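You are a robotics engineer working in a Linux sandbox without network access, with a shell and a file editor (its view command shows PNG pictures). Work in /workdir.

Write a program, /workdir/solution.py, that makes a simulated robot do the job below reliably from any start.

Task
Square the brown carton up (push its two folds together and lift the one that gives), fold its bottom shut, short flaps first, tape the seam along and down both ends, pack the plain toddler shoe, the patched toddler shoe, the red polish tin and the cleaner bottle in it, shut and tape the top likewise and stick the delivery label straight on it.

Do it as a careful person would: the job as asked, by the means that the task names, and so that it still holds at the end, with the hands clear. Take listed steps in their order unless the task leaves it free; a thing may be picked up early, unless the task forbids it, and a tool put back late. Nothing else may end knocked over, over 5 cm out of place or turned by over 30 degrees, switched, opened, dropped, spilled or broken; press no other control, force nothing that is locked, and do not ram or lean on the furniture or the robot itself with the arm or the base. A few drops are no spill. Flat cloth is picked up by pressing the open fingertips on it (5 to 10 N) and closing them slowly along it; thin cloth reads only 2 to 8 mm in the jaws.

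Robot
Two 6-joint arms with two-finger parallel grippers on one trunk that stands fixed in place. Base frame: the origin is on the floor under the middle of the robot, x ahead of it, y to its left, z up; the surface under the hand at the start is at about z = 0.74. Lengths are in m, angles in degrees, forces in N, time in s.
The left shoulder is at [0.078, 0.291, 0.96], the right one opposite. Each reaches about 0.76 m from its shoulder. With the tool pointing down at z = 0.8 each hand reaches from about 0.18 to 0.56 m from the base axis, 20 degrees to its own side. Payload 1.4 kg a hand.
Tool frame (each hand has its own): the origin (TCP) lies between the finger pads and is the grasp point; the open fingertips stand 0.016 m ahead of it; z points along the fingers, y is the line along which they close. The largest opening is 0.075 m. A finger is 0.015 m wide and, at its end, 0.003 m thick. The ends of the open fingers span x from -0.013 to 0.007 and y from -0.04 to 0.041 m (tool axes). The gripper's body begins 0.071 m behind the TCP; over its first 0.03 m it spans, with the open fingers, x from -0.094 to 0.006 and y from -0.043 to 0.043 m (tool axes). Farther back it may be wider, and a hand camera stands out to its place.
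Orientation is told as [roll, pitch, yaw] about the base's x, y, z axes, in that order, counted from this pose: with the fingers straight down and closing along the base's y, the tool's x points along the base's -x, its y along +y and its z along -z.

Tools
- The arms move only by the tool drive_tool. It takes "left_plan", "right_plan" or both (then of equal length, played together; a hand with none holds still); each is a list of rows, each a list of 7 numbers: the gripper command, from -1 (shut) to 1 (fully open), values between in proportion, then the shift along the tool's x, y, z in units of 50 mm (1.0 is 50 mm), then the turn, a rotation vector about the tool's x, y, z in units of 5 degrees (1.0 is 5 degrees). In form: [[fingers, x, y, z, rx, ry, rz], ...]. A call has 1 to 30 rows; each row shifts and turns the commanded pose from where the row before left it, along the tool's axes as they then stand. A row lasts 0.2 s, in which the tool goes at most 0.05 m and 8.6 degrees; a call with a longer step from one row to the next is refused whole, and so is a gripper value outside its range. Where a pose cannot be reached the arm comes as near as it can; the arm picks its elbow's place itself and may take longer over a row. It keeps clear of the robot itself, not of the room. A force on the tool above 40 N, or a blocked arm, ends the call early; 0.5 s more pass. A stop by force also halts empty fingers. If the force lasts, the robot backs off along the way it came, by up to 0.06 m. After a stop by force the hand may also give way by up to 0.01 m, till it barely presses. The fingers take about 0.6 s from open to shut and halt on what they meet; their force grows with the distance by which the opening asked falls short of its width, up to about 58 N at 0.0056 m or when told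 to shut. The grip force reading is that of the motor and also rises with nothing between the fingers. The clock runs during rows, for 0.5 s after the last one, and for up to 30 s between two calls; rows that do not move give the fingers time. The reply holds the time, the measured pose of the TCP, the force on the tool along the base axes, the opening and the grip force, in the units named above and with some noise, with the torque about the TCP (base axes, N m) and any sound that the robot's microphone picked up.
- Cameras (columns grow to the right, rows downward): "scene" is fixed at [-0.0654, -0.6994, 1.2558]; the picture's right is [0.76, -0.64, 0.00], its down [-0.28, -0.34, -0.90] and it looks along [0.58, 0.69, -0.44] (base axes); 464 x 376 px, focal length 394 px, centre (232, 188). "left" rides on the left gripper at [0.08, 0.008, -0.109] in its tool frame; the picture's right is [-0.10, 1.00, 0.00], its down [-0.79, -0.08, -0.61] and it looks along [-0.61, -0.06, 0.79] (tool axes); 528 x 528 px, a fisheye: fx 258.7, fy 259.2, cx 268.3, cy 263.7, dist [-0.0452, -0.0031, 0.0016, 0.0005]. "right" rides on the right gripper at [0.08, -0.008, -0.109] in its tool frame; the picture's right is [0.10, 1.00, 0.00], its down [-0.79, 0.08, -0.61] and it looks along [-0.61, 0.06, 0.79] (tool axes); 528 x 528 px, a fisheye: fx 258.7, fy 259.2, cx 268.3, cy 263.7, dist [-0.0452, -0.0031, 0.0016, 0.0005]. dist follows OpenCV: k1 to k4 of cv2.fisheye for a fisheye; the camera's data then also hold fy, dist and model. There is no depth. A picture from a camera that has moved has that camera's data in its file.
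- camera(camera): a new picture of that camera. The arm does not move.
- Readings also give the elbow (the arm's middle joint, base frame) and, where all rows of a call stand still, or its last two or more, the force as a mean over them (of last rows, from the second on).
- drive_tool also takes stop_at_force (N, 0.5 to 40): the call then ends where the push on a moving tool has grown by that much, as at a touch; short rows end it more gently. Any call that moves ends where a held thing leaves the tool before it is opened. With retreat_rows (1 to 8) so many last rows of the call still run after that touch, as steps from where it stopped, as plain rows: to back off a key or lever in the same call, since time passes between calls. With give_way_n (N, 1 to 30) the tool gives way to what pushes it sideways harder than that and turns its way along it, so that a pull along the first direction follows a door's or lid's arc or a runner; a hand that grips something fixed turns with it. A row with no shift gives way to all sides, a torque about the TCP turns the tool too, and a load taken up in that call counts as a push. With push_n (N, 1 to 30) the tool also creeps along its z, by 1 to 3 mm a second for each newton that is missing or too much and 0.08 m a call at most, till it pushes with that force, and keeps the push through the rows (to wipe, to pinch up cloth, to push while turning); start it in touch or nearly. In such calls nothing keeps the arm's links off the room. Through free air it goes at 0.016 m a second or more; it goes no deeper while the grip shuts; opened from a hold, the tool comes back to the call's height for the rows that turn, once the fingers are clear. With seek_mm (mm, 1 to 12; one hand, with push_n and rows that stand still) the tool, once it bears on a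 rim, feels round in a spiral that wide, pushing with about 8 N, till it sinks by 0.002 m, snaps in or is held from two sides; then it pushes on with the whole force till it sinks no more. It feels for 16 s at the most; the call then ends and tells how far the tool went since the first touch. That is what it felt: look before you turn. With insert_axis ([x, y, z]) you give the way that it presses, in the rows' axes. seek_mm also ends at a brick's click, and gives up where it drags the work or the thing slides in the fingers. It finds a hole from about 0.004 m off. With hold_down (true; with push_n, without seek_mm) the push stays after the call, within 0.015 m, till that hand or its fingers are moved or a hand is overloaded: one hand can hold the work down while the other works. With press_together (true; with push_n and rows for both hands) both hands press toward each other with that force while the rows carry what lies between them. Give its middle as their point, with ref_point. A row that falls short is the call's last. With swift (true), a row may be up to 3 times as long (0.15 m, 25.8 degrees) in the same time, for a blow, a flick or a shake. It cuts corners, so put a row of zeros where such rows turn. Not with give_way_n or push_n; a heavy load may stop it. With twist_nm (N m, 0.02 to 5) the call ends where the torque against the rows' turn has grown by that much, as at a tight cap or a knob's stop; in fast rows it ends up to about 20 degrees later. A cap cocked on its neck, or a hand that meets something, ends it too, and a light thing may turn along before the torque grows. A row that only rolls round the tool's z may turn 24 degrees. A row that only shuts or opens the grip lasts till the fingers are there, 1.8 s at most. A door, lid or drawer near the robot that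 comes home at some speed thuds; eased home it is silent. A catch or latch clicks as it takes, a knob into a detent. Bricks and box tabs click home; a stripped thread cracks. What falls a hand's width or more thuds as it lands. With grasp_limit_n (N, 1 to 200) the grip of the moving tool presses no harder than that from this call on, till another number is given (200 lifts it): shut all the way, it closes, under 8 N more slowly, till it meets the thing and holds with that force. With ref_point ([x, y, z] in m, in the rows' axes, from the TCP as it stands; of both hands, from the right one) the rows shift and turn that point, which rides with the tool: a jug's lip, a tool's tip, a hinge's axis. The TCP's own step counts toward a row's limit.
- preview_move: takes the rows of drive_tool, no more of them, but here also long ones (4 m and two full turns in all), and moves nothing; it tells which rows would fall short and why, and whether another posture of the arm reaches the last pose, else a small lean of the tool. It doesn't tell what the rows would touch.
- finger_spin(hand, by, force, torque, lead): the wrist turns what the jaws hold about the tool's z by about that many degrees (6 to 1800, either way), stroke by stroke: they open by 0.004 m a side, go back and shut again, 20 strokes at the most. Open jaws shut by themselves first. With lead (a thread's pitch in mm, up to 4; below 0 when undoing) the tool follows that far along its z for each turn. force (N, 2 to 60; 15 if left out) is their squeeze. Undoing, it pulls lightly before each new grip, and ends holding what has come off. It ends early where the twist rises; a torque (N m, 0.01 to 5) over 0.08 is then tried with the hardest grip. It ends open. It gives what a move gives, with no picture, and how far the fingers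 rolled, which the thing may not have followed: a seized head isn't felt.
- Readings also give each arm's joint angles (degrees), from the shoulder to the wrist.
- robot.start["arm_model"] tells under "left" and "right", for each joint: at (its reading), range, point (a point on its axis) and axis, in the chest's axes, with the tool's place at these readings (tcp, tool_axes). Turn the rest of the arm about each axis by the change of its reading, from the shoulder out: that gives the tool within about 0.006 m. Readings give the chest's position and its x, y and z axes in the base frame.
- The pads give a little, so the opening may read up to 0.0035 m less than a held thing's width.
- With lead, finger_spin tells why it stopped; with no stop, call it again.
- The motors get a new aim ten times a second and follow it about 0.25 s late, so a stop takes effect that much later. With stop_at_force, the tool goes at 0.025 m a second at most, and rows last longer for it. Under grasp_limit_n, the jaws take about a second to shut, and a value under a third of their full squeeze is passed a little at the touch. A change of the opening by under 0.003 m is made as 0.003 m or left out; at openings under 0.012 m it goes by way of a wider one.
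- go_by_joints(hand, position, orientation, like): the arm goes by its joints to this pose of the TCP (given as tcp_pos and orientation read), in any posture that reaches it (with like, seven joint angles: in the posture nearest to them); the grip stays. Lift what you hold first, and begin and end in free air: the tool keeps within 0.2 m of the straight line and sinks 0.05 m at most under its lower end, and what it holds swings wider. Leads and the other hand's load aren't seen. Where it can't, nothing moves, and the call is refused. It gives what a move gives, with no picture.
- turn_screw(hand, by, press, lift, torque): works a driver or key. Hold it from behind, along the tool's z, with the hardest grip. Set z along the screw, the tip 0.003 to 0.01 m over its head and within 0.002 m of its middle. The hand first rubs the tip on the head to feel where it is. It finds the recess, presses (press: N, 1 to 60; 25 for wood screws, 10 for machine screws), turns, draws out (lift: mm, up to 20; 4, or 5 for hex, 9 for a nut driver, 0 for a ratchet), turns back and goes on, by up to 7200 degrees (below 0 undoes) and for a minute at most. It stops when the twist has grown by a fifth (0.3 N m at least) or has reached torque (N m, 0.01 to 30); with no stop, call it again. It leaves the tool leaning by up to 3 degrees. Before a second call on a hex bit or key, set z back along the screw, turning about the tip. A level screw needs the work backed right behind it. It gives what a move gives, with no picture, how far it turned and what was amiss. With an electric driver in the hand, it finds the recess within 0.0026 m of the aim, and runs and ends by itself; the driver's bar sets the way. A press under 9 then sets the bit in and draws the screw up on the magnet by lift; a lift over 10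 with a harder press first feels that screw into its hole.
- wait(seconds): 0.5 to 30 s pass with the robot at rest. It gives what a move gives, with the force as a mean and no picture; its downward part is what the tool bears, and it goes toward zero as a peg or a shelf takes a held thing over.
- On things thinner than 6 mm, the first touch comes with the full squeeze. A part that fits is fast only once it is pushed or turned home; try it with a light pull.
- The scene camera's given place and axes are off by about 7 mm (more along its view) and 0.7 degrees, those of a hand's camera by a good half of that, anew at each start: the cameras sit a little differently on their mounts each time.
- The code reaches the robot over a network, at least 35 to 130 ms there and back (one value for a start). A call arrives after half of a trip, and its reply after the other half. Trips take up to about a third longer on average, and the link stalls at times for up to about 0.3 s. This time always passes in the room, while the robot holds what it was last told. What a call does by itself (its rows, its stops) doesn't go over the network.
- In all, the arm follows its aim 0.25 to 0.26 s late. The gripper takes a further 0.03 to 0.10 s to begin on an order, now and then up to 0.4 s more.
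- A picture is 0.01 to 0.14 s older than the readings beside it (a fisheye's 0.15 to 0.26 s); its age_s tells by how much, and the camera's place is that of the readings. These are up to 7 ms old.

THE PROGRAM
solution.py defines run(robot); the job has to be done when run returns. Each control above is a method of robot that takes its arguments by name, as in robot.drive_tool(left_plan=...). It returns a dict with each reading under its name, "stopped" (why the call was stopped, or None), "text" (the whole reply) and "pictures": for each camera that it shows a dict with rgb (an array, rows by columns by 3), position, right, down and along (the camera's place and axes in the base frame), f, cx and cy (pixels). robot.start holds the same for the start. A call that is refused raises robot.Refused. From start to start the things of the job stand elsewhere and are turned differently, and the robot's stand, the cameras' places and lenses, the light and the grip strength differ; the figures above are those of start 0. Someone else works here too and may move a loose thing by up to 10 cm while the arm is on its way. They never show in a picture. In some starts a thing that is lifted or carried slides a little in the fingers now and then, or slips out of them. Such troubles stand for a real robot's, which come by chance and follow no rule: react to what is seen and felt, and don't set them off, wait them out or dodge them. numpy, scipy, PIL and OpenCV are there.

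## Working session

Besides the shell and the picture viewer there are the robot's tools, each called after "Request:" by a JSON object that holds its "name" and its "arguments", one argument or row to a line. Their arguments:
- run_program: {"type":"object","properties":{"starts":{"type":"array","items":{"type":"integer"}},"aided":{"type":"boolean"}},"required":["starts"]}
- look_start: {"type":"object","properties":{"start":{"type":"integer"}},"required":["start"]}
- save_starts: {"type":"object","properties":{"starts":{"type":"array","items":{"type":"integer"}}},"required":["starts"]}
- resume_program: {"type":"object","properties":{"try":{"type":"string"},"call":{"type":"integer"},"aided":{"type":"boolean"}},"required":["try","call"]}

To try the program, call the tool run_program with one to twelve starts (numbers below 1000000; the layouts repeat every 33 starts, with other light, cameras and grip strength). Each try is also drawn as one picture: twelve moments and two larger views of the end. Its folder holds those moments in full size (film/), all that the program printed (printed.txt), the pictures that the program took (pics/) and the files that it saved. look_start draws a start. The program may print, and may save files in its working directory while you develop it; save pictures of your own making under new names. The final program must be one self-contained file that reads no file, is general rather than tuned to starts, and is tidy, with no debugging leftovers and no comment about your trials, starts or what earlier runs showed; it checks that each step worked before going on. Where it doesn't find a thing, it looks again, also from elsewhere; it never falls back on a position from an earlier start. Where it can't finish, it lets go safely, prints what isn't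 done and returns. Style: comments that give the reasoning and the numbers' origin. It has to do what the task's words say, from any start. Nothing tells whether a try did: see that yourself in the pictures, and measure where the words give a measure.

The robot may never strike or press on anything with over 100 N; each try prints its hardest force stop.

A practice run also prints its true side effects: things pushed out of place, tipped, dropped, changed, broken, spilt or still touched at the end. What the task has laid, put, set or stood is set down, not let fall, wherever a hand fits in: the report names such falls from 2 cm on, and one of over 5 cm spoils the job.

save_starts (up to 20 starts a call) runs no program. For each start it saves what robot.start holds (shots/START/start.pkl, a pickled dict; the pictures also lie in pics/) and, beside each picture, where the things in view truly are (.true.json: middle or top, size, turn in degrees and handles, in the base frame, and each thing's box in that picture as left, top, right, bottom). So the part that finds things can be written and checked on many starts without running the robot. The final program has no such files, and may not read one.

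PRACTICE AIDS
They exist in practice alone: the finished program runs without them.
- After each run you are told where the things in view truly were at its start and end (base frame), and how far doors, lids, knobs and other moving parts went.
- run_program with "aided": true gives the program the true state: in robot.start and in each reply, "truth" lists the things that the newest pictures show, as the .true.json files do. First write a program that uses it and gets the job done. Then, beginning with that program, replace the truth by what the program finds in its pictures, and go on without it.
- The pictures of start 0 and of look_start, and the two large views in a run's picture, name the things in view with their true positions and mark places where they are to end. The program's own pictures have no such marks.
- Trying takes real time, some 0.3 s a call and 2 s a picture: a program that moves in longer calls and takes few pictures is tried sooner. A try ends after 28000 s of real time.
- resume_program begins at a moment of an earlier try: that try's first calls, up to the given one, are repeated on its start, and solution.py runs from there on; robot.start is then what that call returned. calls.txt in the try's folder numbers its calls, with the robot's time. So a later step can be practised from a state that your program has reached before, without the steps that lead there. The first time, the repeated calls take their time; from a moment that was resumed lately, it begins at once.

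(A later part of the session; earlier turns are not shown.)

```bash
cd /workdir && ls && ls fin && wc -l fin/* && cat fin/f_see.py
```

```text
__pycache__
audit.py
ba0.py
ba1.py
ba2.py
build.sh
ctx.sh
dev
dl.sh
dry.py
dryall.sh
dumptrue.py
ed.py
exp_pack.py
fin
fin_107
fin_117
fin_119
fin_128
fin_137
fin_143
fin_144
fin_150
fin_153
final.py
final_144.py
final_154.py
fitk.py
go.py
keep_final.py
kept.py
last.sh
lay.py
lg.sh
mont.py
o1.py
o10.py
o11.py
o12.py
o13.py
o14.py
o15.py
o16.py
o17.py
o18.py
o19.py
o2.py
o20.py
o21.py
o3.py
o4.py
o5.py
o6.py
o7.py
o8.py
o9.py
off.py
pics
probe
reach.py
reb.py
runs
shape.py
shots
show.py
solution.py
src
st
start0
sum.sh
surv.py
sv.py
t1.py
t2.py
t3.py
t_330.py
t_442.py
t_body.py
t_body2.py
t_body3.py
t_bot.py
t_cal.py
t_cal2.py
t_cams.py
t_clear.py
t_drop.py
t_expo.py
t_fall.py
t_find.py
t_fit.py
t_flip.py
t_gun.py
t_gun3.py
t_gun4.py
t_k.py
t_k2.py
t_k3.py
t_lab.py
t_leg.py
t_model.py
t_packreg.py
t_pinch.py
t_piv.py
t_rec.py
t_roll.py
t_rolled.py
t_shoe.py
t_shoe2.py
t_state.py
t_survey.py
t_tin.py
t_tint.py
t_top.py
t_true.py
t_x.py
tops.py
unused.py
v
vlib.py
zoom.py
a_kin.py
b_cam.py
c_shape.py
d_rig.py
e_calib.py
f_see.py
g_scene.py
h_goods.py
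i_carton.py
j_seal.py
k_job.py
   212 fin/a_kin.py
    29 fin/b_cam.py
    57 fin/c_shape.py
   244 fin/d_rig.py
   103 fin/e_calib.py
   314 fin/f_see.py
   281 fin/g_scene.py
   329 fin/h_goods.py
   501 fin/i_carton.py
   367 fin/j_seal.py
   115 fin/k_job.py
  2552 total


def sort_colours(picture, table, arms):
    """Gives the picture its map of colours, told from the table's own tint; the robot's arms count as none.

    From the table's tint, greys lie at (0.33, 0), card at (0.52, -0.28), red at (1.2, -0.05) and the
    bottle's cap at (-0.3, -0.55); the limits lie between these.
    """
    u, v = np.moveaxis(tints(picture) - table, -1, 0)
    rgb = cv2.GaussianBlur(picture.rgb.astype(np.float32), (0, 0), 0.7)
    light, burnt = rgb[..., 1], rgb > 248
    hidden = np.zeros(u.shape, np.uint8)
    away = np.linalg.norm(arms[:, :3] - picture.pose.p, axis=1)
    ahead = (picture.pose.local(arms[:, :3])[:, 2] > 0.2 * away) & (away > 2 * arms[:, 3])
    for at, size in zip(picture.pixels(arms[ahead, :3]), (arms[ahead, 3] + 0.005) / away[ahead] * picture.f[0]):
        cv2.circle(hidden, tuple(at.astype(int).tolist()), int(1.1 * size), 1, -1)
    lit = picture.rgb.max(axis=-1) > 20
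    teal = lit & (u < 0.17) & (abs(v + 0.02) < 0.13) & ~burnt[..., 0]
    red = lit & (u > 0.65) & (v > 0.06 - 0.3 * u)
    # Overexposed, card has its red cut off, and then its green; it still shows less blue than paper does.
    brown = lit & ((u > 0.36) | burnt[..., 0]) & (v < np.where(burnt[..., 1], -0.07, -0.17)) & ~red
    green = lit & (u < 0.12) & (v < -0.22)
    bare = np.median(light[teal]) if teal.any() else 100
    grey = (abs(u - 0.33) < 0.14) & (abs(v) < 0.17) & ~brown
    white = grey & (light > min(1.35 * bare, 240)) & (hidden == 0)
    dark = (light < 1.1 * bare) & (light > 8) & (hidden == 0)
    # Scuffed paint lies on the line from the table's tint toward (0.33, -0.1).
    paint = ndimage.binary_opening(lit & (u < 0.25) & (abs(v + 0.3 * np.maximum(u, 0)) < 0.06) & (hidden == 0), np.ones((3, 3)))
    picture.colours = {"teal": teal, "paint": paint, "red": red, "brown": brown, "green": green, "white": white, "paper": white,
                       "grey": lit & grey, "steel": lit & grey, "dark": dark, "rest": lit & ~red, "shown": (hidden == 0) & (light > 8)}


def without(picture, solids, *colours):
    """The picture with these colours, or else all, taken off the pixels that look at convex solids."""
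    mask, picture = np.zeros(picture.rgb.shape[:2], np.uint8), copy.copy(picture)
    for solid in solids:
        cv2.fillConvexPoly(mask, cv2.convexHull(picture.pixels(solid).round().astype(np.int32)), 1)
    picture.colours = picture.colours | {name: picture.colours[name] & (mask == 0) for name in colours or picture.colours}
    return picture


# The room is brown, white and grey, too: these colours tell of a thing only where the table is behind.
ONLY_OVER_TABLE = {"brown", "paper", "steel"}


class View:
    """One place of a picture as a pinhole camera would see it, so that straight edges are straight."""

    HALF = 110  # pixels

    def __init__(self, picture, centre, radius, table):
        ray = centre - picture.pose.p
        self.picture, self.pose = picture, Pose(picture.pose.p, tool_axes(ray, picture.pose.r[:, 0]))
        self.f = self.HALF / math.tan(math.asin(min(radius / np.linalg.norm(ray), 0.88)))
        across = (np.arange(2 * self.HALF + 1) - self.HALF) / self.f
        x, y = np.meshgrid(across, across)
        rays = np.stack([x, y, np.ones_like(x)], axis=-1) @ self.pose.r.T
        self.at = picture.pixels(self.pose.p + rays).astype(np.float32)
        self.over_table = table(self.pose.p + rays * (TABLE_Z - self.pose.p[2]) / np.minimum(rays[..., 2:], -1e-3))
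        self.maps = {}

    def worth(self, weights):
        """What each pixel tells for a part whose colours count by these weights."""
        if weights not in self.maps:
            self.maps[weights] = sum(weight * (self.over_table if name in ONLY_OVER_TABLE else 1) * cv2.remap(
                self.picture.colours[name].astype(np.float32), self.at[..., 0], self.at[..., 1], cv2.INTER_LINEAR)
                for name, weight in weights).astype(np.float32)
        return self.maps[weights]

    def outline(self, solids):
        mask = np.zeros(self.at.shape[:2], np.uint8)
        for corners in solids:
            q = self.pose.local(corners)
            at = np.clip(q[:, :2] / np.maximum(q[:, 2:], 0.01) * self.f + self.HALF, -3000, 3000)
            cv2.fillConvexPoly(mask, cv2.convexHull(np.round(16 * at).astype(np.int32)), 1, shift=4)
        return mask

    def score(self, parts, hiding=False):
        """With `hiding`, the first part is the whole outline, and of the others the nearer ones hide the farther."""
        total, covered = 0.0, np.uint8(0)
        if hiding:
            parts = sorted(parts[1:], key=lambda part: np.linalg.norm(part[0][0].mean(axis=0) - self.pose.p))
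        for solids, weights in parts:
            mask = self.outline(solids) & ~covered
            covered = covered | mask if hiding else covered
            total += cv2.mean(self.worth(weights), mask)[0] * cv2.countNonZero(mask)
        return total


def climb(score, start, steps, halvings):
    """Compass search: it copes with a score that counts whole pixels."""
    x, best, steps = np.array(start, float), score(start), np.array(steps, float)
    for _ in range(halvings):
        for _ in range(12):
            before = x
            for move in np.diag(steps)[steps > 0]:
                for sign in (1, -1):
                    value = score(x + sign * move)
                    if value > best:
                        x, best = x + sign * move, value
                        break
            if before is x:
                break
            value = score(2 * x - before)
            if value > best:
                x, best = 2 * x - before, value
        steps /= 2
    return x, best


def cuboid(xs, ys, zs):
    return np.array(list(itertools.product(xs, ys, zs)), float)


def drum(x, y, radius, zs):
    return np.array([(x + radius * cs(a)[0], y + radius * cs(a)[1], z) for a in range(0, 360, 20) for z in zs])


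def mirrored(points):
    return np.array([(x, side * y, z) for x, y, z in points for side in (1, -1)])


def level(x, y, turn):
    return Pose((x, y, TABLE_Z), rot_z(turn))


def counts(**weights):
    return tuple(weights.items())


# A thing, in its own frame (on the table, under its middle); all sizes were measured in the pictures.
# looks: parts, each a list of convex solids and the weights that the colours count by inside their outline.
# spot: the colour, place and size of the patch by which it is first spotted; turns: those to try; sure: the least
# agreement. bulk: boxes round it, each its middle and half its size. lie: its frame's pose when it has fallen over.
# hiding: whether its parts hide one another (see View.score).
Thing = collections.namedtuple("Thing", "looks spot turns sure bulk lie hiding", defaults=(Pose((0, 0, 0)), False))
SOLE = mirrored([(-0.072, 0.008, 0), (-0.058, 0.021, 0), (0.025, 0.0275, 0), (0.055, 0.024, 0), (0.072, 0.009, 0)])
UPPER = mirrored([(0.06, 0.014, 0.018), (0.045, 0.016, 0.021), (0.025, 0.018, 0.026), (-0.005, 0.006, 0.04), (-0.055, 0.017, 0.039),
                  (-0.068, 0.006, 0.042)])
SHOE = Thing([([np.vstack([SOLE + 0.003 * UP, UPPER])], counts(red=1, teal=-1)),
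              # The opening, which is not red, tells the heel from the toe.
              ([mirrored([(-0.06, 0.005, 0.039), (-0.048, 0.012, 0.037), (-0.025, 0.012, 0.035)])], counts(red=-2))],
             ("red", (0, 0, 0.025), 0.06), range(0, 360, 45), 0.36, [((0, 0, 0.021), (0.072, 0.028, 0.021))])
TIN = Thing([([drum(0, 0, 0.029, (0, 0.024))], counts(red=2, teal=-1)), ([drum(0, 0, 0.04, (0, 0.024))], counts(red=-1))],
            ("red", (0, 0, 0.02), 0.05), (0,), 0.5, [((0, 0, 0.012), (0.029, 0.029, 0.012))])
BOTTLE = Thing([([drum(0, 0, 0.019, (0, 0.058))], counts(white=0.3, green=0.3, teal=-0.6)),
                ([drum(0, 0, 0.012, (0.072, 0.089))], counts(green=2, teal=-1))],
               ("green", (0, 0, 0.082), 0.025), (0,), 0.3, [((0, 0, 0.0445), (0.019, 0.019, 0.0445))])
# The label lies on its feeder with its free end (-x) toward the robot.
FEEDER_TOP = 0.075
LABEL = Thing([([cuboid((-0.057, 0.057), (-0.038, 0.038), (FEEDER_TOP,))], counts(paper=1.6, dark=-0.7)),
               ([cuboid((-0.07, 0.072), (-0.053, 0.053), (FEEDER_TOP,))], counts(paper=-0.6))],
              ("white", (0.027, 0, FEEDER_TOP), 0.09), (-40, 0, 40), 0.4, [((0.027, 0, 0.037), (0.06, 0.06, 0.037))])
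# The tape gun lies on its steel plate; its frame is under the handle, with x toward the nose.
ROLL = vec(0.125, 0.026, 0.029)
HANDLE, HUB = cuboid((-0.0595, 0.07), (-0.011, 0.011), (0.012, 0.046)), drum(*ROLL[:2], 0.038, (0.056,))
ROLLS = [drum(*ROLL[:2], 0.055, (0.006, 0.054)), drum(0.235, -0.035, 0.0125, (0.004, 0.054))]
PLATE = np.array([(0.05, -0.019, 0), (0.05, 0.036, 0), (0.155, 0.036, 0), (0.232, -0.03, 0), (0.23, -0.042, 0)])
GUN = Thing([([HANDLE, HUB], counts(red=1, teal=-1)), (ROLLS, counts(teal=-1))], ("red", (0.125, 0.026, 0.05), 0.06), range(-60, 121, 30), 0.55,
            [((0.005, 0, 0.029), (0.065, 0.012, 0.018)), (ROLL, (0.05, 0.055, 0.029)), ((0.21, -0.025, 0.029), (0.038, 0.023, 0.029))])
# The flat carton, with x along its walls to the robot's right. Its bottom flaps face the robot.
FLAT = Thing([([cuboid((-0.206, 0.206), (-0.1405, 0.1405), (0, 0.008))], counts(brown=2, teal=-1)),
              ([cuboid((-0.236, 0.236), (-0.17, 0.17), (0,))], counts(brown=-1))],
             ("brown", (0, 0, 0.005), 0.25), (-120, -90, -60), 0.6, [((0, 0, 0.007), (0.207, 0.141, 0.007))])
THINGS = {"gun": GUN, "carton": FLAT, "label": LABEL, "plain shoe": SHOE, "patched shoe": SHOE, "tin": TIN, "bottle": BOTTLE}
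GOODS = ("plain shoe", "patched shoe", "tin", "bottle")


def fallen(thing, roll, pitch, height):
    """The thing rolled and pitched about the point 29 mm over its origin, which comes to lie at a height."""
    lie = Pose(height * UP, rot(vec(0, 1, 0), -pitch) @ rot(vec(1, 0, 0), roll)) @ Pose(-0.029 * UP)
    return thing._replace(turns=range(0, 360, 30), lie=lie)


def only(colour):
    return counts(**{"teal": -1, "red": -1, "brown": -1, "grey": -1, colour: 1})


def fallen_gun(roll, pitch, height):
    steel = counts(steel=1, teal=1 if abs(roll) == 90 else -1, red=-1, brown=-1)  # upright, the plate mirrors the table
    looks = [([HANDLE, PLATE, *ROLLS], only("brown")), ([HANDLE], only("red")), ([HUB], only("red")), ([HUB - 0.052 * UP], only("red")),
             (ROLLS[:1], only("brown")), (ROLLS[1:], counts(dark=1, teal=-2)), ([PLATE], steel)]
    return fallen(GUN._replace(looks=looks, spot=("red", (0, 0, 0.029), 0.04), sure=0.5, hiding=True), roll, pitch, height)


def fallen_shoe(roll, pitch, height):
    welt = SOLE + 0.009 * UP  # up to here it is white
    looks = [SHOE.looks[0], ([SOLE], only("brown")), ([np.vstack([SOLE, welt])], only("grey")), ([np.vstack([welt, UPPER])], only("red"))]
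    spot = ("brown", (0, 0, 0), 0.06) if roll == 180 else SHOE.spot
    return fallen(SHOE._replace(looks=looks, spot=spot, sure=0.45, hiding=True), roll, pitch, height)


# How things may lie after a fall. The gun and the shoes: as they should, the other way up, or on either side.
LYING_BOTTLE = fallen(BOTTLE, 0, 90, 0.019)  # its cap points along -x
FALLEN = {"gun": [fallen_gun(*lie) for lie in ((0, 0, 0.029), (180, 4, 0.021), (90, 7, 0.018), (-90, 21, 0.032))],
          **dict.fromkeys(GOODS[:2], [SHOE] + [fallen_shoe(*lie) for lie in ((180, -10, 0.008), (110, 0, 0.02), (-110, 0, 0.02))]),
          "bottle": [BOTTLE, LYING_BOTTLE]}


def placed_looks(looks, pose):
    return [([pose.at(solid) for solid in solids], weights) for solids, weights in looks]


def bulk_blocks(thing, pose):
    return [(pose @ Pose(middle), np.array(half)) for middle, half in thing.bulk]


def bulk_balls(thing, pose):
    return np.vstack([block_balls(*block) for block in bulk_blocks(thing, pose)])


# The squared carton: creases 240 by 170 mm apart, walls 111 mm high, long flaps 85 and short ones 79 mm, board 4 mm.
# Its frame lies amid the walls, with x along the long walls (to the robot's left) and y toward the robot.
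LONG, SHORT, WALL, FLAP = 0.12, 0.085, 0.0555, 0.085
OUTSIDE = vec(0.124, 0.089)
OPEN, HALF_SHUT, SPRUNG, SHUT = "open", "short flaps in", "long flaps sprung back", "shut"


class Carton:
    """The squared carton: where it is, whether it lies on a long wall, and how its two ends are."""

    def __init__(self, place, lying, lower, upper, shear=None):
        if shear is None:  # the shut bottom holds the walls 2 degrees off square
            shear = -2.0 if lower == SHUT else 2.0 if upper == SHUT else 0.0
        self.place, self.lying, self.lower, self.upper, self.shear = np.array(place, float), lying, lower, upper, shear
        self.below, self.above = (WALL + {SHUT: 0.0025, SPRUNG: 0.052}.get(end, FLAP + 0.001) for end in (lower, upper))

    def frame(self):
        """On the table under the walls' middle."""
        return level(*self.place)

    def walls(self):
        """The walls' frame. When it lies, its upper end faces the robot."""
        if self.lying:
            return self.frame() @ Pose((0, 0, 0.004 + SHORT * cs(self.shear)[0]), rot(vec(1, 0, 0), -90))
        return self.frame() @ Pose((0, 0, self.below))

    def height(self):
        return self.below + self.above

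    def block(self):
        half = vec(OUTSIDE[0] + abs(SHORT * cs(self.shear)[1]), OUTSIDE[1], self.height() / 2)
        return self.walls() @ Pose((0, 0, (self.above - self.below) / 2)), half

    def looks(self):
        def plate(xs, ys, zs):
            corners = cuboid(xs, ys, zs)
            return corners + np.outer(corners[:, 1], (-cs(self.shear)[1], cs(self.shear)[0] - 1, 0))
        x, y = OUTSIDE
        ends = [-self.below + 0.006 * (self.lower == OPEN), self.above - 0.006 if self.upper == OPEN else WALL]
        rim = WALL if self.upper == SPRUNG else self.above
        solids = [plate((0.001 - LONG, LONG - 0.001), (side * y, side * SHORT), (-self.below, rim)) for side in (1, -1)]
        solids += [plate((side * x, side * LONG), (0.002 - SHORT, SHORT - 0.002), ends) for side in (1, -1)]
        solids += [plate((-LONG, LONG), (-y, y), (z,)) for z, end in ((-self.below, self.lower), (self.above, self.upper)) if end == SHUT]
        if self.upper in (HALF_SHUT, SPRUNG):
            solids += [plate((side * x, side * 0.043), (-SHORT, SHORT), (WALL,)) for side in (1, -1)]
        if self.upper == SPRUNG:
            solids += [np.vstack([plate((-LONG, LONG), (side * out,), (z,)) for out, z in ((y, WALL), (0.02, self.above))]) for side in (1, -1)]
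        # Card that shows round the outline counts against it.
        round_it = plate((-x - 0.03, x + 0.03), (-y - 0.03, y + 0.03), (-self.below - 0.03, self.above + 0.03))
        return placed_looks([(solids, counts(brown=2, teal=-1, white=-1)), ([round_it], counts(brown=-1))], self.walls())

    def topped(self, upper):
        """The same carton, upright, with its upper flaps otherwise."""
        return Carton(self.place, False, self.lower, upper)

    def at(self, x):
        """The same carton at other numbers: its place, and its shear if there is a fourth."""
        return Carton(x[:3], self.lying, self.lower, self.upper, *x[3:])


def fit(pictures, model, guess, steps, table, leeway=0.03, most=3, halvings=6, hiding=False):
    """Moves a model till it covers its colours best, in the pictures that show the place best.

    Returns its numbers and how well they agree: 1 where all of its outline has the right colour.
    """
    corners = np.vstack(model(guess)[0][0])
    centre = (corners.min(axis=0) + corners.max(axis=0)) / 2
    radius = max(np.linalg.norm(solid - centre, axis=1).max() for solids, _ in model(guess) for solid in solids) + leeway

    def shows(picture):
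        at = picture.pixels(np.vstack([corners, centre]))
        inside = np.linalg.norm(at - picture.c, axis=1) < 250
        column, row = np.clip(at.astype(int), 0, np.array(picture.rgb.shape[:2]) - 1).T
        ray = centre - picture.pose.p
        return np.mean(inside & picture.colours["shown"][row, column]) ** 2 * -ray[2] / (ray @ ray)

    views = [View(picture, centre, radius, table) for picture in sorted(pictures, key=shows)[-most:] if shows(picture) > 0.1]
    if not views:
        return np.array(guess, float), 0.0
    areas = []  # what can't be told does not count against the model, up to half of it
    for view in views:
        solids, weights = model(guess)[0]
        mask, told = view.outline(solids), view.worth(counts(shown=1)) * (view.over_table if ONLY_OVER_TABLE & dict(weights).keys() else 1)
        areas.append(max(cv2.countNonZero(mask), 1) * max(0.5, cv2.mean(told, mask)[0]))

    def score(x):
        parts = model(x)
        return np.mean([view.score(parts, hiding) / area for view, area in zip(views, areas)])

    return climb(score, guess, steps, halvings)


def spots(pictures, colour, height, size):
    """Places where most pictures show a patch of a colour at this height, the likeliest first."""
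    grid = table_grid(0.005) + height * UP
    votes, seen = 0.0, 0.5
    for picture in pictures:
        near = np.linalg.norm(grid - picture.pose.p, axis=-1) < 0.65
        shown = near * picture.sample(picture.colours["shown"].astype(np.float32), grid)
        votes, seen = votes + shown * picture.sample(picture.colours[colour].astype(np.float32), grid), seen + shown
    share = ndimage.gaussian_filter(votes / seen, size / 0.015) - ndimage.gaussian_filter(votes / seen, size / 0.006)
    peaks = (share == ndimage.maximum_filter(share, int(size / 0.005) | 1)) & (share > 0.05)
    return grid[peaks][np.argsort(-share[peaks])]
```

```bash
cd /workdir && cat fin/g_scene.py && cat fin/h_goods.py
```

```text
# Views for the first look round: the place looked at (x, y), from how far, how steeply down, swung by how much off
# the line from the shoulder, and rolled by how much. They cover the table, and differ enough in every joint to
# tell the arms' errors apart.
SURVEY = {"left": [(0.35, 0.25, 0.34, 85, 25, -40), (0.5, 0.15, 0.28, 85, 50, -40), (0.6, 0.05, 0.34, 40, 50, 0),
                   (0.45, -0.1, 0.4, 40, 50, -40), (0.4, 0.1, 0.4, 40, -25, -40), (0.35, 0.1, 0.28, 85, -50, 0),
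                   (0.55, -0.1, 0.34, 60, -50, 40), (0.55, 0.2, 0.34, 60, -50, 40), (0.56, 0.3, 0.3, 60, 25, 0)],
          "right": [(0.6, -0.05, 0.34, 40, 50, 0), (0.4, -0.55, 0.34, 40, 50, 0), (0.6, -0.55, 0.4, 40, 25, -40),
                    (0.5, -0.5, 0.28, 85, 50, -40), (0.35, -0.5, 0.4, 60, 25, 40), (0.45, -0.15, 0.28, 72, -25, 0),
                    (0.6, -0.35, 0.4, 40, -50, 40), (0.45, -0.4, 0.4, 40, -25, -40)]}
CELL = 0.005  # of the table's map


def view_pose(hand, target, distance, down, swing, roll=0.0):
    """The hand's pose whose camera has the target 14 degrees above its picture's middle, clear of the fingers."""
    out = rot_z(swing) @ unit((target - arm_base(hand)) * vec(1, 1, 0))
    ray = out * cs(down)[0] - UP * cs(down)[1]
    c, s = cs(down - 14 + 37.6)  # the camera looks 37.6 degrees off the fingers' line
    r = rot(ray, roll) @ tool_axes(out * c - UP * s, -out * s - UP * c)
    return Pose(target - distance * ray - r @ vec(0.08, 0.008 * SIDE[hand], -0.109), r)


def wall_at(y):
    return Pose((0.5, y + 0.5, 1)), vec(2, 0.5, 1)


class Scene:
    """What the hands' cameras have found out about the table and the things on it."""

    def __init__(self, rig):
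        self.rig, self.places, self.tint = rig, {}, {}
        self.shapes, self.dropped = dict(THINGS), set()  # how each thing lies, and which have fallen unseen
        self.attempts = collections.Counter()  # at packing each thing
        self.carton = None  # once it is squared
        self.outcomes = []  # how else it may be if the present step fails
        self.free = np.ones(table_grid(CELL).shape[:2], bool)  # table without clutter
        self.edge, self.back = 0.0, MAP_X[1]  # the table's near edge, and the foot of the instruction card
        self.ends = MAP_Y  # the table's right and left end
        self.held = {h: None for h in HANDS}  # a thing's name and the grip on it
        self.home = self.rest = None  # where the gun was found, and where it lies meanwhile
        self.room = None  # that the work on the carton takes, as balls
        self.jammed = False  # whether a long flap has barred the short ones
        self.untaped = False  # whether the long flaps are down, but not yet taped
        self.hold = None  # where the carton was when the left hand took hold of them

    def spot(self, x, y, turn, from_edge, from_end=0.0):
        """A work place. With no turn given it points at the left shoulder."""
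        x, y = max(x, self.edge + from_edge), max(y, self.ends[0] + from_end)
        return level(x, y, heading(arm_base("left") - vec(x, y, 0)) if turn is None else turn)

    def on_table(self, points):
        cells = np.round((points[..., :2] - (MAP_X[0], MAP_Y[0])) / CELL).astype(int)
        inside = np.clip(cells, 0, np.array(self.free.shape) - 1)
        return self.free[inside[..., 0], inside[..., 1]] & np.all(cells == inside, axis=-1)

    def survey(self):
        rig, shots, arms = self.rig, [], []
        rig.blocks["unseen things"] = (Pose((0.5, 0, TABLE_Z)), vec(1, 1, 0.095))
        rig.blocks["wall"] = wall_at(0.41)  # it can be no nearer than the robot's stand lets it
        rig.blocks["unseen back"] = (Pose((0.9, 0, TABLE_Z)), vec(0.22, 1, 0.4))

        def shoot(hand):
            picture = rig.picture(hand)
            shots.append((hand, rig.joints(hand), picture))
            arms.append(np.vstack([rig.balls(h) for h in HANDS]))

        for h in HANDS:
            shoot(h)
        rig.park(*HANDS)
        for h in HANDS:
            for x, y, *how in SURVEY[h]:
                with contextlib.suppress(Trouble):  # one view less does no harm
                    rig.travel(h, view_pose(h, vec(x, y, TABLE_Z), *how))
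                    shoot(h)
            rig.park(h)
        self.tint = {h: table_tint([picture for hand, _, picture in shots if hand == h]) for h in HANDS}
        rig.arms = calibrate(shots, {h: rig.arms[h].mount for h in HANDS}, self.tint)
        pictures = [picture for _, _, picture in shots]
        for (h, _, picture), balls in zip(shots, arms):
            sort_colours(picture, self.tint[h], balls)
        self.map_table(pictures)
        del rig.blocks["unseen things"], rig.blocks["unseen back"]

    def map_table(self, pictures):
        """The table is where any picture shows its paint; what else stands on it is clutter to keep clear of."""
        grid, blocks = table_grid(CELL), self.rig.blocks
        x, y = grid[..., 0], grid[..., 1]
        bare = np.any([picture.sample(picture.colours["paint"].astype(np.uint8), grid)
                       * (np.linalg.norm(grid - picture.pose.p, axis=-1) < 0.75) for picture in pictures], axis=0)
        bare = ndimage.binary_opening(ndimage.binary_closing(bare, np.ones((4, 4))), np.ones((3, 3)))
        columns = np.flatnonzero(bare.sum(axis=0) > 15)
        self.edge, self.ends = np.median(x[bare[:, columns].argmax(axis=0), 0]), y[0, columns[[0, -1]]]
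        self.free = (x >= self.edge) & (x <= x[bare.sum(axis=1) > 30].max()) & (y >= self.ends[0]) & (y <= self.ends[1])
        clutter = self.free & ~bare
        blocks["wall"] = wall_at(max(self.ends[1] + 0.045, 0.41))  # it stands 6 cm from the table's left end

        def find(*names):
            for name in names:
                for block, half in bulk_blocks(THINGS[name], self.locate(name, "left" if names[0] == "label" else "right", pictures)):
                    # A thing also hides the table beside it, the more the higher it is.
                    clutter[np.all(abs(block.local(grid)[..., :2]) < half[:2] + 0.012 + 2 * half[2], axis=-1)] = False

        # The instruction card is the one wide thing behind the carton. It leans back by 30 degrees.
        find("gun", "carton")
        wide = ndimage.binary_opening(clutter & (abs(y + 0.17) < 0.3) & (x > self.edge + 0.3), np.ones((4, 30)))
        if wide.any():
            self.back = x[wide].min()
            low, high = np.percentile(y[wide & (x < self.back + 0.08)], (0, 100))
            foot = Pose((self.back, (low + high) / 2, TABLE_Z), rot(vec(0, 1, 0), 29))
            blocks["instructions"] = (foot @ Pose((0.1, 0, 0.1)), vec(0.1, (high - low) / 2, 0.23))
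            self.free &= (x < self.back) | (y < low) | (y > high)
            log("   card", self.back.round(3), round(low, 2), round(high, 2))
        find("label", *GOODS)
        # The patch is a tan cap on the toe.
        shoes, toe = [self.places[name] for name in GOODS[:2]], cuboid((0.054, 0.06, 0.066), (-0.006, 0, 0.006), (0.018,))
        shoes.sort(key=lambda at: sum(p.sample(np.float32(p.colours["brown"]), level(*at).at(toe)[None]).sum() for p in pictures))
        for name, place in zip(GOODS, shoes):
            self.put(name, place)
        pieces, count = ndimage.label(ndimage.binary_opening(clutter & self.free, np.ones((7, 7))))
        for n in range(1, count + 1):
            middle, size, turn = cv2.minAreaRect(grid[pieces == n][:, :2].astype(np.float32))
            blocks[f"clutter {n}"] = (level(*middle, turn), vec(size[0] / 2 + 0.005, size[1] / 2 + 0.005, 0.11))
            log("   clutter", np.round(middle, 2), np.round(size, 2))
        self.free &= ~ndimage.binary_dilation(pieces > 0, iterations=2)
        log("   edge", self.edge.round(3), "ends", self.ends)

    def look(self, hand):
        picture = self.rig.picture(hand)
        sort_colours(picture, self.tint[hand], np.vstack([self.rig.balls(h) for h in HANDS]))
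        return picture

    def views(self, hand, target, distance, down):
        """Pictures of a place, one after the other, each from a new side."""
        rig, used = self.rig, []
        options = itertools.product((1, 1.2, 1.45, 1.7, 2.1), (0, -12, 12, -24, -34), (0, 25, -25, 50, -50))
        for farther, steeper, swing in sorted(options, key=lambda o: 60 * o[0] + abs(o[1]) + 0.4 * abs(o[2])):
            pose = view_pose(hand, target, distance * farther, down + steeper, swing)
            if margin(hand, pose) < 5 or any(np.linalg.norm(pose.p - p) < 0.1 for p in used):
                continue
            balls = rig.balls(hand, pose)
            if min(rig.room(balls), gap_between(balls, rig.balls(OTHER[hand]))) > 0.03:
                used.append(pose.p)
                try:
                    rig.travel(hand, pose)
                except Trouble:
                    continue
                yield self.look(hand)

    def put(self, name, place, shape=None):
        self.places[name], self.shapes[name] = vec(place[0], place[1], wrap(place[2])), shape or THINGS[name]
        for i, block in enumerate(bulk_blocks(THINGS[name], self.at(name))):
            self.rig.blocks[f"{name} {i}"] = block

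    def at(self, name):
        return level(*self.places[name]) @ self.shapes[name].lie

    def upright(self, name):
        return self.shapes[name].lie.r[2, 2] > 0.9

    def remove(self, name):
        """The thing has left the table, or is about to."""
        self.rig.blocks = {key: block for key, block in self.rig.blocks.items() if not key.startswith(name)}

    def search(self, name, pictures):
        """Looks for a thing in the pictures: first where it was, then all over. Notes its place if it is found."""
        others = [block for key, block in self.rig.blocks.items() if key.startswith(tuple(THINGS)) and not key.startswith(name)]

        def vacant(at):
            return all(np.any(abs(block.local(at)[:2]) > half[:2]) for block, half in others)

        def possible(at):  # the goods and the label lie on the carton's left; far right there is red clutter
            return self.on_table(at) and vacant(at) and (name in ("gun", "carton") or at[1] > (-0.5 if name in self.dropped else -0.3))

        def fitted(shape, guess, **how):
            steps = vec(shape.spot[2] / 5, shape.spot[2] / 5, 10 * (len(shape.turns) > 1))
            place, agrees = fit(pictures, lambda x: placed_looks(shape.looks, level(*x) @ shape.lie), guess, steps, self.on_table,
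                                hiding=shape.hiding, **how)
            middle, halfway = (level(*place) @ shape.lie).at(np.outer((1, 0.5), THINGS[name].spot[1]))
            return agrees * (possible(middle) and possible(halfway) if shape.hiding else vacant(middle)), place, shape

        def anywhere(shape):
            colour, patch, size = shape.spot[0], shape.lie.at(shape.spot[1]), shape.spot[2]
            seen = [at[:2] for at in spots(pictures, colour, patch[2], size) if possible(at)]
            guesses = [(*(at - (rot_z(turn) @ patch)[:2]), turn) for at in seen[:8] for turn in shape.turns]
            if shape.hiding:  # the patch may face away from the camera
                guesses += [self.places[name] + (0, 0, turn) for turn in (-20, 0, 20)]
            rough = [fitted(shape, guess, leeway=0.05, halvings=3) for guess in guesses]
            # A fit that has turned far has either a better guess than its own, or a turn that the thing can't have.
            rough = sorted((t for t, guess in zip(rough, guesses) if shape.hiding or abs(t[1][2] - guess[2]) < 40), key=lambda t: t[0])
            return max((fitted(shape, t[1]) for t in rough[-4 if shape.hiding else -2:]), key=lambda t: t[0], default=(0, None, shape))

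        # Red things that touch make one patch, so those whose places are known are taken out of it.
        settled = [other for other in ("gun", *GOODS) if other != name and other not in self.dropped and f"{other} 0" in self.rig.blocks]
        pictures = [without(picture, [self.at(other).at(solid) for other in settled for solid in THINGS[other].looks[0][0]], "red")
                    for picture in pictures]
        shape = THINGS[name] if self.upright(name) else self.shapes[name]
        if name in self.dropped:
            if name != "carton":  # its card has the colour of the tape and of the shoes' soles
                card = [block.at(cuboid(*np.outer(half + 0.01, (-1, -0.5, 0, 0.5, 1))))
                        for key, (block, half) in self.rig.blocks.items() if key.startswith("carton")]
                pictures = [without(picture, card) for picture in pictures]
            agrees, place, shape = max(map(anywhere, FALLEN.get(name, [shape])), key=lambda t: t[0])
        else:
            turns = (0, 180) if shape is SHOE else (0,)  # from far off, a heel may have passed for a toe
            agrees, place, _ = max((fitted(shape, self.places[name] + (0, 0, turn)) for turn in turns if name in self.places),
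                                   key=lambda t: t[0], default=(0, None, shape))
            if agrees < shape.sure or np.linalg.norm((place - self.places[name])[:2]) > 0.015:
                agrees, place, _ = max(anywhere(shape), (agrees, place, shape), key=lambda t: t[0])
        if len(pictures) < 6: keep(name, pictures, self.places.get(name), place)  # dev
        log("   search", name, compare(name, place), "q%.2f" % agrees, "" if shape.lie.r[2, 2] > 0.9 else shape.lie.r[2].round(1))
        if agrees >= shape.sure:
            self.put(name, place, shape)
            self.dropped.discard(name)
        return agrees >= shape.sure

    def locate(self, name, hand, pictures=()):
        """Finds a thing in the pictures, or else in new ones: of where it was, then of the whole table."""
        def more():
            if name in self.places:
                distance = 0.15 + 1.2 * THINGS[name].spot[2] + 0.12 * (name in self.dropped)
                yield from itertools.islice(self.views(hand, self.at(name).at(THINGS[name].spot[1]) * (1, 1, 0) + TABLE_Z * UP, distance, 68), 2)
                self.dropped.add(name)  # it may have been knocked over
            if self.untaped:  # the left hand has to let the flaps go first
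                return
            for h in (hand, OTHER[hand]):
                self.rig.park(OTHER[h])
                for x, y in ((0.4, 0.0), (0.6, 0.05), (0.55, 0.3 * SIDE[h]), (0.35, 0.3 * SIDE[h]), (0.45, 0.55 * SIDE[h])):
                    yield from itertools.islice(self.views(h, vec(x, y - 0.1 * (h == "right"), TABLE_Z), 0.32, 60), 1)

        if not (pictures and self.search(name, pictures)):
            pictures = []
            for picture in more():
                pictures.append(picture)
                if len(pictures) > (name in self.dropped) and self.search(name, pictures):  # it takes two to tell how it lies
                    break
            else:
                raise Trouble(f"the {name} is not to be seen")
            if len(pictures) > 2:
                self.rig.park(OTHER[hand])
        return self.at(name)
< truncated lines 242-324 >
...e finger goes inside and pinches the collar;
    with the hand tilted by 13 degrees, as the collar is, the shoe stays level."""
    tip = vec(-0.043 if ramp == 0 else -0.037, 0.02 * side, 0.02)
    return Grip(tipped(tip, rot(vec(1, 0, 0), 13 * side) @ leaning(ramp, lean)), 0.029, (0.0012, 0.012), 35)


def round_grip(name, direction, lean):
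    """Far off, the hand leans so much that its camera nears the table: then it takes the tin with its tips, the bottle by its cap."""
    if name == "tin":
        height, width, point = (0.02, 0.058, PAD) if lean <= 52 else (0.016, 0.058, PAD_TIP)
    else:
        height, width, point = (0.05 if lean else 0.064, 0.038, PAD) if lean <= 60 else (0.08, 0.024, PAD_TIP)
    return Grip(tipped(height * UP, leaning(direction, lean), point), 0.075, (width - 0.006, width + 0.003), 20)


def lying_grip(direction, lean):
    """The fallen bottle, round its middle. Jaws that come 35 degrees askew hold it so, and read about 60 mm."""
    pose = tipped(0.02 * UP, leaning(direction, lean), (PAD + PAD_TIP) / 2)
    return Grip(LYING_BOTTLE.lie.inverse() @ pose, 0.075, (0.03, 0.066), 20)


# The gun is carried with the camera behind it. For taping the camera has to be on the nose's side, and the grip
# near the gun's weight, 4.5 N.
GUN_CARRY = Grip(Pose((0, 0, 0.031), leaning(0, 0)), 0.06, (0.015, 0.026), 200)
GUN_WORK = GUN_CARRY._replace(pose=Pose((0.035, 0, 0.029), leaning(180, 0)))
ROLLER, ROLLER_RADIUS = vec(0.229, -0.033, 0.029), 0.008  # as felt against the carton, with the give of the grip


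def gun_grip(along, ramp, lean):
    return GUN_CARRY._replace(pose=tipped(vec(along, 0, 0.028), leaning(ramp, lean), PAD))


def all_grips(name):
    """The ways to hold a thing, the steadier ones first."""
    if name == "gun":
        ways = [(0, 20), (0, 35), (0, 48), (180, 0), (180, 15), (180, 28), (0, 0), (0, -15), (180, -20), (180, -35)]
        return [GUN_CARRY, GUN_WORK] + [gun_grip(along, *way) for along in (0, 0.03, -0.035) for way in ways]
    if "shoe" in name:
        return [shoe_grip(side, ramp, lean) for lean in (0, 10, 20, 30) for ramp in (0, 180) for side in (1, -1)]
    leans = (0, 20, 35, 45, 52, 55) if name == "tin" else (0, 20, 35, 45, 52, 60, 68, 75, -45)
    return [round_grip(name, direction, lean) for lean in leans for direction in range(0, 360, 15 if lean < 50 else 5)]


def grip_ease(scene, hand, name, at, grip):
    pose = at @ grip.pose
    return scene.rig.ease(hand, [pose, clear_of(pose)], grip.opening, name)


def take(scene, hand, name, choose):
    """Grips a thing and lifts it; `choose` gives the grip for the place where it is found. Returns that grip."""
    rig = scene.rig
    at = scene.locate(name, hand)
    for _ in range(5):
        grip = choose(at)
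        rig.fingers(**{hand: grip.opening})
        rig.travel(hand, clear_of(at @ grip.pose))
        rig.settle(hand)
        # Someone may have moved it meanwhile: go on only if it is still before the fingers.
        at = scene.locate(name, hand, [scene.look(hand)])
        pose = at @ grip.pose
        if np.linalg.norm(clear_of(pose).p - rig.goal[hand].p) < 0.012 and np.linalg.norm(turn_between(pose.r, rig.goal[hand].r)) < 10:
            break
    else:
        raise Trouble(f"the {name} does not stay in one place")
    rig.move(speed=0.05, rest=1, **{hand: [clear_of(pose), pose]})
    with contextlib.suppress(Trouble):  # the pinch may lever a shoe against the table for a moment; the grip's width decides
        rig.fingers(rows=7, force=grip.force, **{hand: 0})
    check_grip(scene, hand, name, grip)
    scene.remove(name)
    note_held(scene, hand, name, grip)
    rig.move(speed=0.06, **{hand: pose.shifted(0.045 * UP)})
    check_grip(scene, hand, name, grip)
    return grip


def note_held(scene, hand, name, grip):
    inverse = grip.pose.inverse()
    load = Load(placed(inverse, bulk_balls(THINGS[name], Pose((0, 0, 0)))))
    if name == "gun":
        load = load._replace(weight=4.5, middle=inverse.at((0.11, 0.015, 0.029)), point=inverse.at(ROLLER))
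    scene.rig.load[hand], scene.held[hand] = load, (name, grip)


def check_grip(scene, hand, name, grip):
    if not grip.widths[0] < scene.rig.opening(hand) < grip.widths[1]:
        scene.dropped.add(name)  # even a grip that only missed may have knocked it over
        raise Trouble(f"the {name} is not in the {hand} hand as it should be")


def release(scene, hand, opening):
    scene.rig.load[hand], scene.held[hand] = NO_LOAD, None
    scene.rig.fingers(rows=4, **{hand: opening})


def set_down(scene, hand, to):
    rig, (name, grip) = scene.rig, scene.held[hand]
    pose = to @ grip.pose
    rig.travel(hand, pose.shifted(0.04 * UP), speed=0.15)
    rig.settle(hand)
    check_grip(scene, hand, name, grip)
    rig.move(speed=0.06, **{hand: pose.shifted(0.012 * UP)})
    rig.load[hand] = rig.load[hand]._replace(weight=0.0)  # the table takes it over
    rig.move(speed=0.03, rest=2, **{hand: pose.shifted(0.004 * ("shoe" in name) * UP)})  # a shoe sags in the pinch
    scene.put(name, (*to.p[:2], heading(to.r[:, 0])))
    release(scene, hand, grip.opening - 0.007 * ("shoe" in name))
    rig.move(speed=0.08, **{hand: clear_of(pose)})


def fits(scene, name, at, room):
    """Whether a thing can stand there: on the table, and with that much room to the other things."""
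    balls = bulk_balls(THINGS[name], at)
    feet = balls[-len(balls) // 2:] if name == "gun" else balls  # the gun's handle may overhang
    return (np.all((feet[:, :2] > (scene.edge + 0.025, scene.ends[0] + 0.025)) & (feet[:, :2] < (scene.back, scene.ends[1] - 0.04)))
            and scene.rig.room(balls, "table", name) > room)


def carry_plan(scene, hand, name, at, places, grips=None):
    """The ease with which a hand can take a thing from where it lies to one of these places, the grip and the place."""
    is_round, arrivals = name in ("tin", "bottle") and not grips, {}

    def arrival(grip):
        options = places
        if is_round:  # it may arrive turned any way
            options = (level(*to.p[:2], heading(to.p - arm_base(hand)) + turn - heading(-grip.pose.r[:, 0]))
                       for to in places for turn in (0, 25, -25, 50, -50, 80, -80))
        return easiest(options, lambda to: grip_ease(scene, hand, name, to, grip))

    def merit(grip):
        ease, kind = grip_ease(scene, hand, name, at, grip), tuple(np.round(grip.pose.r[2], 3)) if is_round else id(grip)
        if ease > 0 and kind not in arrivals:
            arrivals[kind] = arrival(grip)[0]
        return min(ease, arrivals.get(kind, 0))

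    ease, grip = easiest(grips or all_grips(name), merit)
    return ease, grip, grip and arrival(grip)[1]


def take_for(scene, hand, name, places, grips=None):
    """Takes a thing with a grip that suits one of these places, and returns that place."""
    plans = []

    def choose(at):
        plans.append(best([carry_plan(scene, hand, name, at, places, grips)], lambda plan: plan[0], f"carry the {name}"))
        return plans[-1][1]

    take(scene, hand, name, choose)
    return plans[-1][2]


def carry(scene, hand, name, places, grips=None):
    set_down(scene, hand, take_for(scene, hand, name, places, grips))


def places_near(at, reach, step, turns):
    """Places round one, the nearest first; 10 degrees of turn count as 1 cm."""
    steps = np.arange(-reach, reach + 1e-6, step)
    ways = sorted(itertools.product(steps, steps, turns), key=lambda w: math.hypot(w[0], w[1]) + abs(w[2]) / 1000)
    return (level(at.p[0] + x, at.p[1] + y, heading(at.r[:, 0]) + turn) for x, y, turn in ways)


def turn_bottle(scene):
    """The fallen bottle can be stood up only from its cap's side: it is laid within easy reach, as nearly that way
    round as can be. Returns whether a hand could do that."""
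    grips = [lying_grip(end + askew, lean) for askew in (0, 20, -20, 35, -35) for lean in (0, 20, 35, 48, 58, -20, -35, -50) for end in (0, 180)]

    def places(hand, turn):
        near = (level(*at.p[:2], heading(at.p - arm_base(hand)) + turn) @ LYING_BOTTLE.lie for at in places_near(scene.spot(*RIGHTING), 0.21, 0.03, (0,)))
        return list(itertools.islice((at for at in near if fits(scene, "bottle", at, 0.04)), 8))

    options = ((hand, places(hand, turn)) for turn in (0, 30, -30, 60, -60, 100, -100, 140, -140, 180) for hand in HANDS)
    ease, option = easiest(options, lambda o: carry_plan(scene, o[0], "bottle", scene.at("bottle"), o[1], grips)[0] / 0.3)
    if ease > 0:
        hand, to = option
        scene.rig.park(OTHER[hand])
        carry(scene, hand, "bottle", to, grips)
        scene.dropped.add("bottle")  # it may roll
        scene.known("bottle", hand)
    return ease > 0


def roll_shoe(scene, name):
    """Takes a fallen shoe across its heel, and lets it go rolled by 60 degrees toward its sole: it sinks on to its next side."""
    rig, lie = scene.rig, scene.shapes[name].lie
    hold = lie.at((-0.03, 0, 0.02)) * (1, 1, 0) + 0.032 * UP
    grips = [Grip(lie.inverse() @ tipped(hold, leaning(end, lean), PAD_TIP), 0.066, (0.03, 0.056), 30) for lean in (0, 20, -20, 35, 48) for end in (0, 180)]
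    rolls = [Pose((0, 0, 0), rot(vec(1, 0, 0), angle)) @ lie for angle in (60, -60)]
    rolls = [roll.shifted((0.008 - roll.at(np.vstack([SOLE, UPPER]))[:, 2].min()) * UP) for roll in rolls if roll.r[2, 2] > lie.r[2, 2]]
    near = (at for at in places_near(scene.spot(*RIGHTING), 0.2, 0.05, range(-150, 181, 30)) if fits(scene, name, at, 0.045))
    places = [at @ roll for at in itertools.islice(near, 150) for roll in rolls]
    hand = best(HANDS, lambda h: carry_plan(scene, h, name, scene.at(name), places, grips)[0] / 0.5, f"turn the {name} over")
    rig.park(OTHER[hand])
    to = take_for(scene, hand, name, places, grips)
    pose = (to @ scene.held[hand][1].pose).shifted(-0.008 * UP)  # on the table: else it would roll back off the lower fingertip
    rig.travel(hand, pose.shifted(0.04 * UP), speed=0.15)
    rig.settle(hand)
    rig.move(speed=0.03, rest=2, **{hand: pose})
    scene.put(name, (*to.p[:2], heading(to.r[:, 0])))
    scene.dropped.add(name)
    release(scene, hand, rig.opening(hand) + 0.012)
    rig.move(speed=0.04, **{hand: [pose @ Pose((0, 0, -0.045)), clear_of(pose, 0.09)]})
    scene.known(name, hand)


def bring(scene, name, places):
    """Stands a thing at one of these places, with the hand that can."""
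    for _ in range(4):
        if "shoe" in name and not scene.upright(name):
            roll_shoe(scene, name)
    for turns_left in (3, 2, 1, 0):
        ease, hand = easiest(HANDS, lambda h: carry_plan(scene, h, name, scene.at(name), places)[0] / 0.5)
        if name != "bottle" or scene.upright(name) or ease > 0.8 or not turns_left or not turn_bottle(scene):
            break
    if hand is None:
        raise Trouble(f"no way is found to reach the {name}")
    scene.rig.park(OTHER[hand])
    carry(scene, hand, name, places)


def lowering(name):
    """How the right hand packs a thing: its grips, its way down in the carton's frame, and the opening that frees it.

    The floor is 228 by 158 mm. The shoes lie along the long walls, the tin at their heels, and the bottle stands
    in the lane between them. The hand is tilted toward the robot so that the wrist's motor clears the far flap.
    """
    def way(r, *steps):
        return [tipped(vec(s, f, z), rot(vec(1, 0, 0), -tilt) @ r) for s, f, z, tilt in steps]

    directions = sorted(range(-180, 180, 15), key=lambda d: abs(d - 20))
    if name == "plain shoe":
        return [shoe_grip(-1, 0, 0)], way(leaning(0, 0), (-0.025, -0.03, 0.255, 24), (-0.005, -0.045, 0.13, 27),
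                                          (-0.005, -0.058, 0.05, 27), (-0.005, -0.0645, 0.039, 27)), 0.016
    if name == "patched shoe":
        return [shoe_grip(-1, 0, 0)], way(leaning(0, 0), (-0.025, -0.005, 0.255, 10), (-0.005, 0.008, 0.13, 7),
                                          (-0.005, 0.02, 0.045, 3), (-0.005, 0.026, 0.03, 2)), 0.02
    if name == "tin":
        return [round_grip(name, d, 35) for d in directions], way(leaning(180, 35), (-0.068, 0, 0.24, 10), (-0.068, -0.002, 0.08, 10),
                                                                  (-0.072, -0.004, 0.03, 12), (-0.078, -0.004, 0.018, 12)), 0.068
    return [round_grip(name, d, 0) for d in directions], way(leaning(180, 0), (0.004, -0.01, 0.275, 14), (0.004, 0, 0.13, 4),
                                                             (0.004, 0, 0.07, 0), (0.004, 0, 0.057, 0)), 0.052


def seen_in_carton(scene, name, at, pictures):
    """Whether the pictures show a thing about there, on the carton's floor. Its shade takes off some colour."""
    def model(x):
        return placed_looks(THINGS[name].looks, level(*x).shifted(0.008 * UP))

    x, agrees = fit(pictures, model, (*at.p[:2], heading(at.r[:, 0])), (0.008, 0.008, 8), scene.on_table, halvings=2)
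    keep("packed " + name, pictures, at, x)  # dev
    log("   seen", name, "q%.2f" % agrees)
    return agrees > THINGS[name].sure / 2


def pack(scene, name):
    """The left hand can't reach into the carton, nor the right one to the goods: the table between them is the relay."""
    rig, (grips, way, opening) = scene.rig, lowering(name)
    lies = scene.at(name)
    scene.attempts[name] += 1

    def ease(at):
        return max(grip_ease(scene, "right", name, at, grip) for grip in grips[:7])

    if np.all(abs(scene.carton.frame().local(lies.p)[:2]) < (LONG, SHORT)):  # it has slipped from the fingers over the carton
        if seen_in_carton(scene, name, lies, list(itertools.islice(scene.views("right", lies.p, 0.33, 85), 2))):
            return scene.remove(name)
        scene.dropped.add(name)
    if ease(scene.known(name, "right")) < 0.6 or not scene.upright(name):
        make_room(scene, name)
        turns = (0, -15, 15, -30, 30, 45) if "shoe" in name else (0,)
        relays = (at for at in places_near(scene.spot(*RELAY), 0.06, 0.02, turns) if fits(scene, name, at, 0.02) and ease(at) > 0.8)
        bring(scene, name, list(itertools.islice(relays, 60)))
    rig.park("left")
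    box = scene.locate_carton("right").frame()
    grip = take(scene, "right", name, lambda at: best(grips, lambda g: grip_ease(scene, "right", name, at, g), f"grip the {name}"))
    way = [box @ pose for pose in way]
    rig.travel("right", way[0], speed=0.15)
    rig.settle("right")
    check_grip(scene, "right", name, grip)
    rig.move(speed=0.06, right=way[1:-1])
    with contextlib.suppress(Trouble):  # it may come to rest a little early
        rig.move(speed=0.03, rest=1, right=way[-1])
    release(scene, "right", opening)
    lies = way[-1] @ grip.pose.inverse()
    scene.places[name] = vec(*lies.p[:2], heading(lies.r[:, 0]))
    rig.move(speed=0.08, right=[way[-1].shifted(-0.025 * way[-1].r[:, 2]), way[1], way[0]])
    log("   packed", peek(name, box))
    if not seen_in_carton(scene, name, lies, [scene.look("right")]):
        raise Trouble(f"the {name} is not to be seen in the carton")
```

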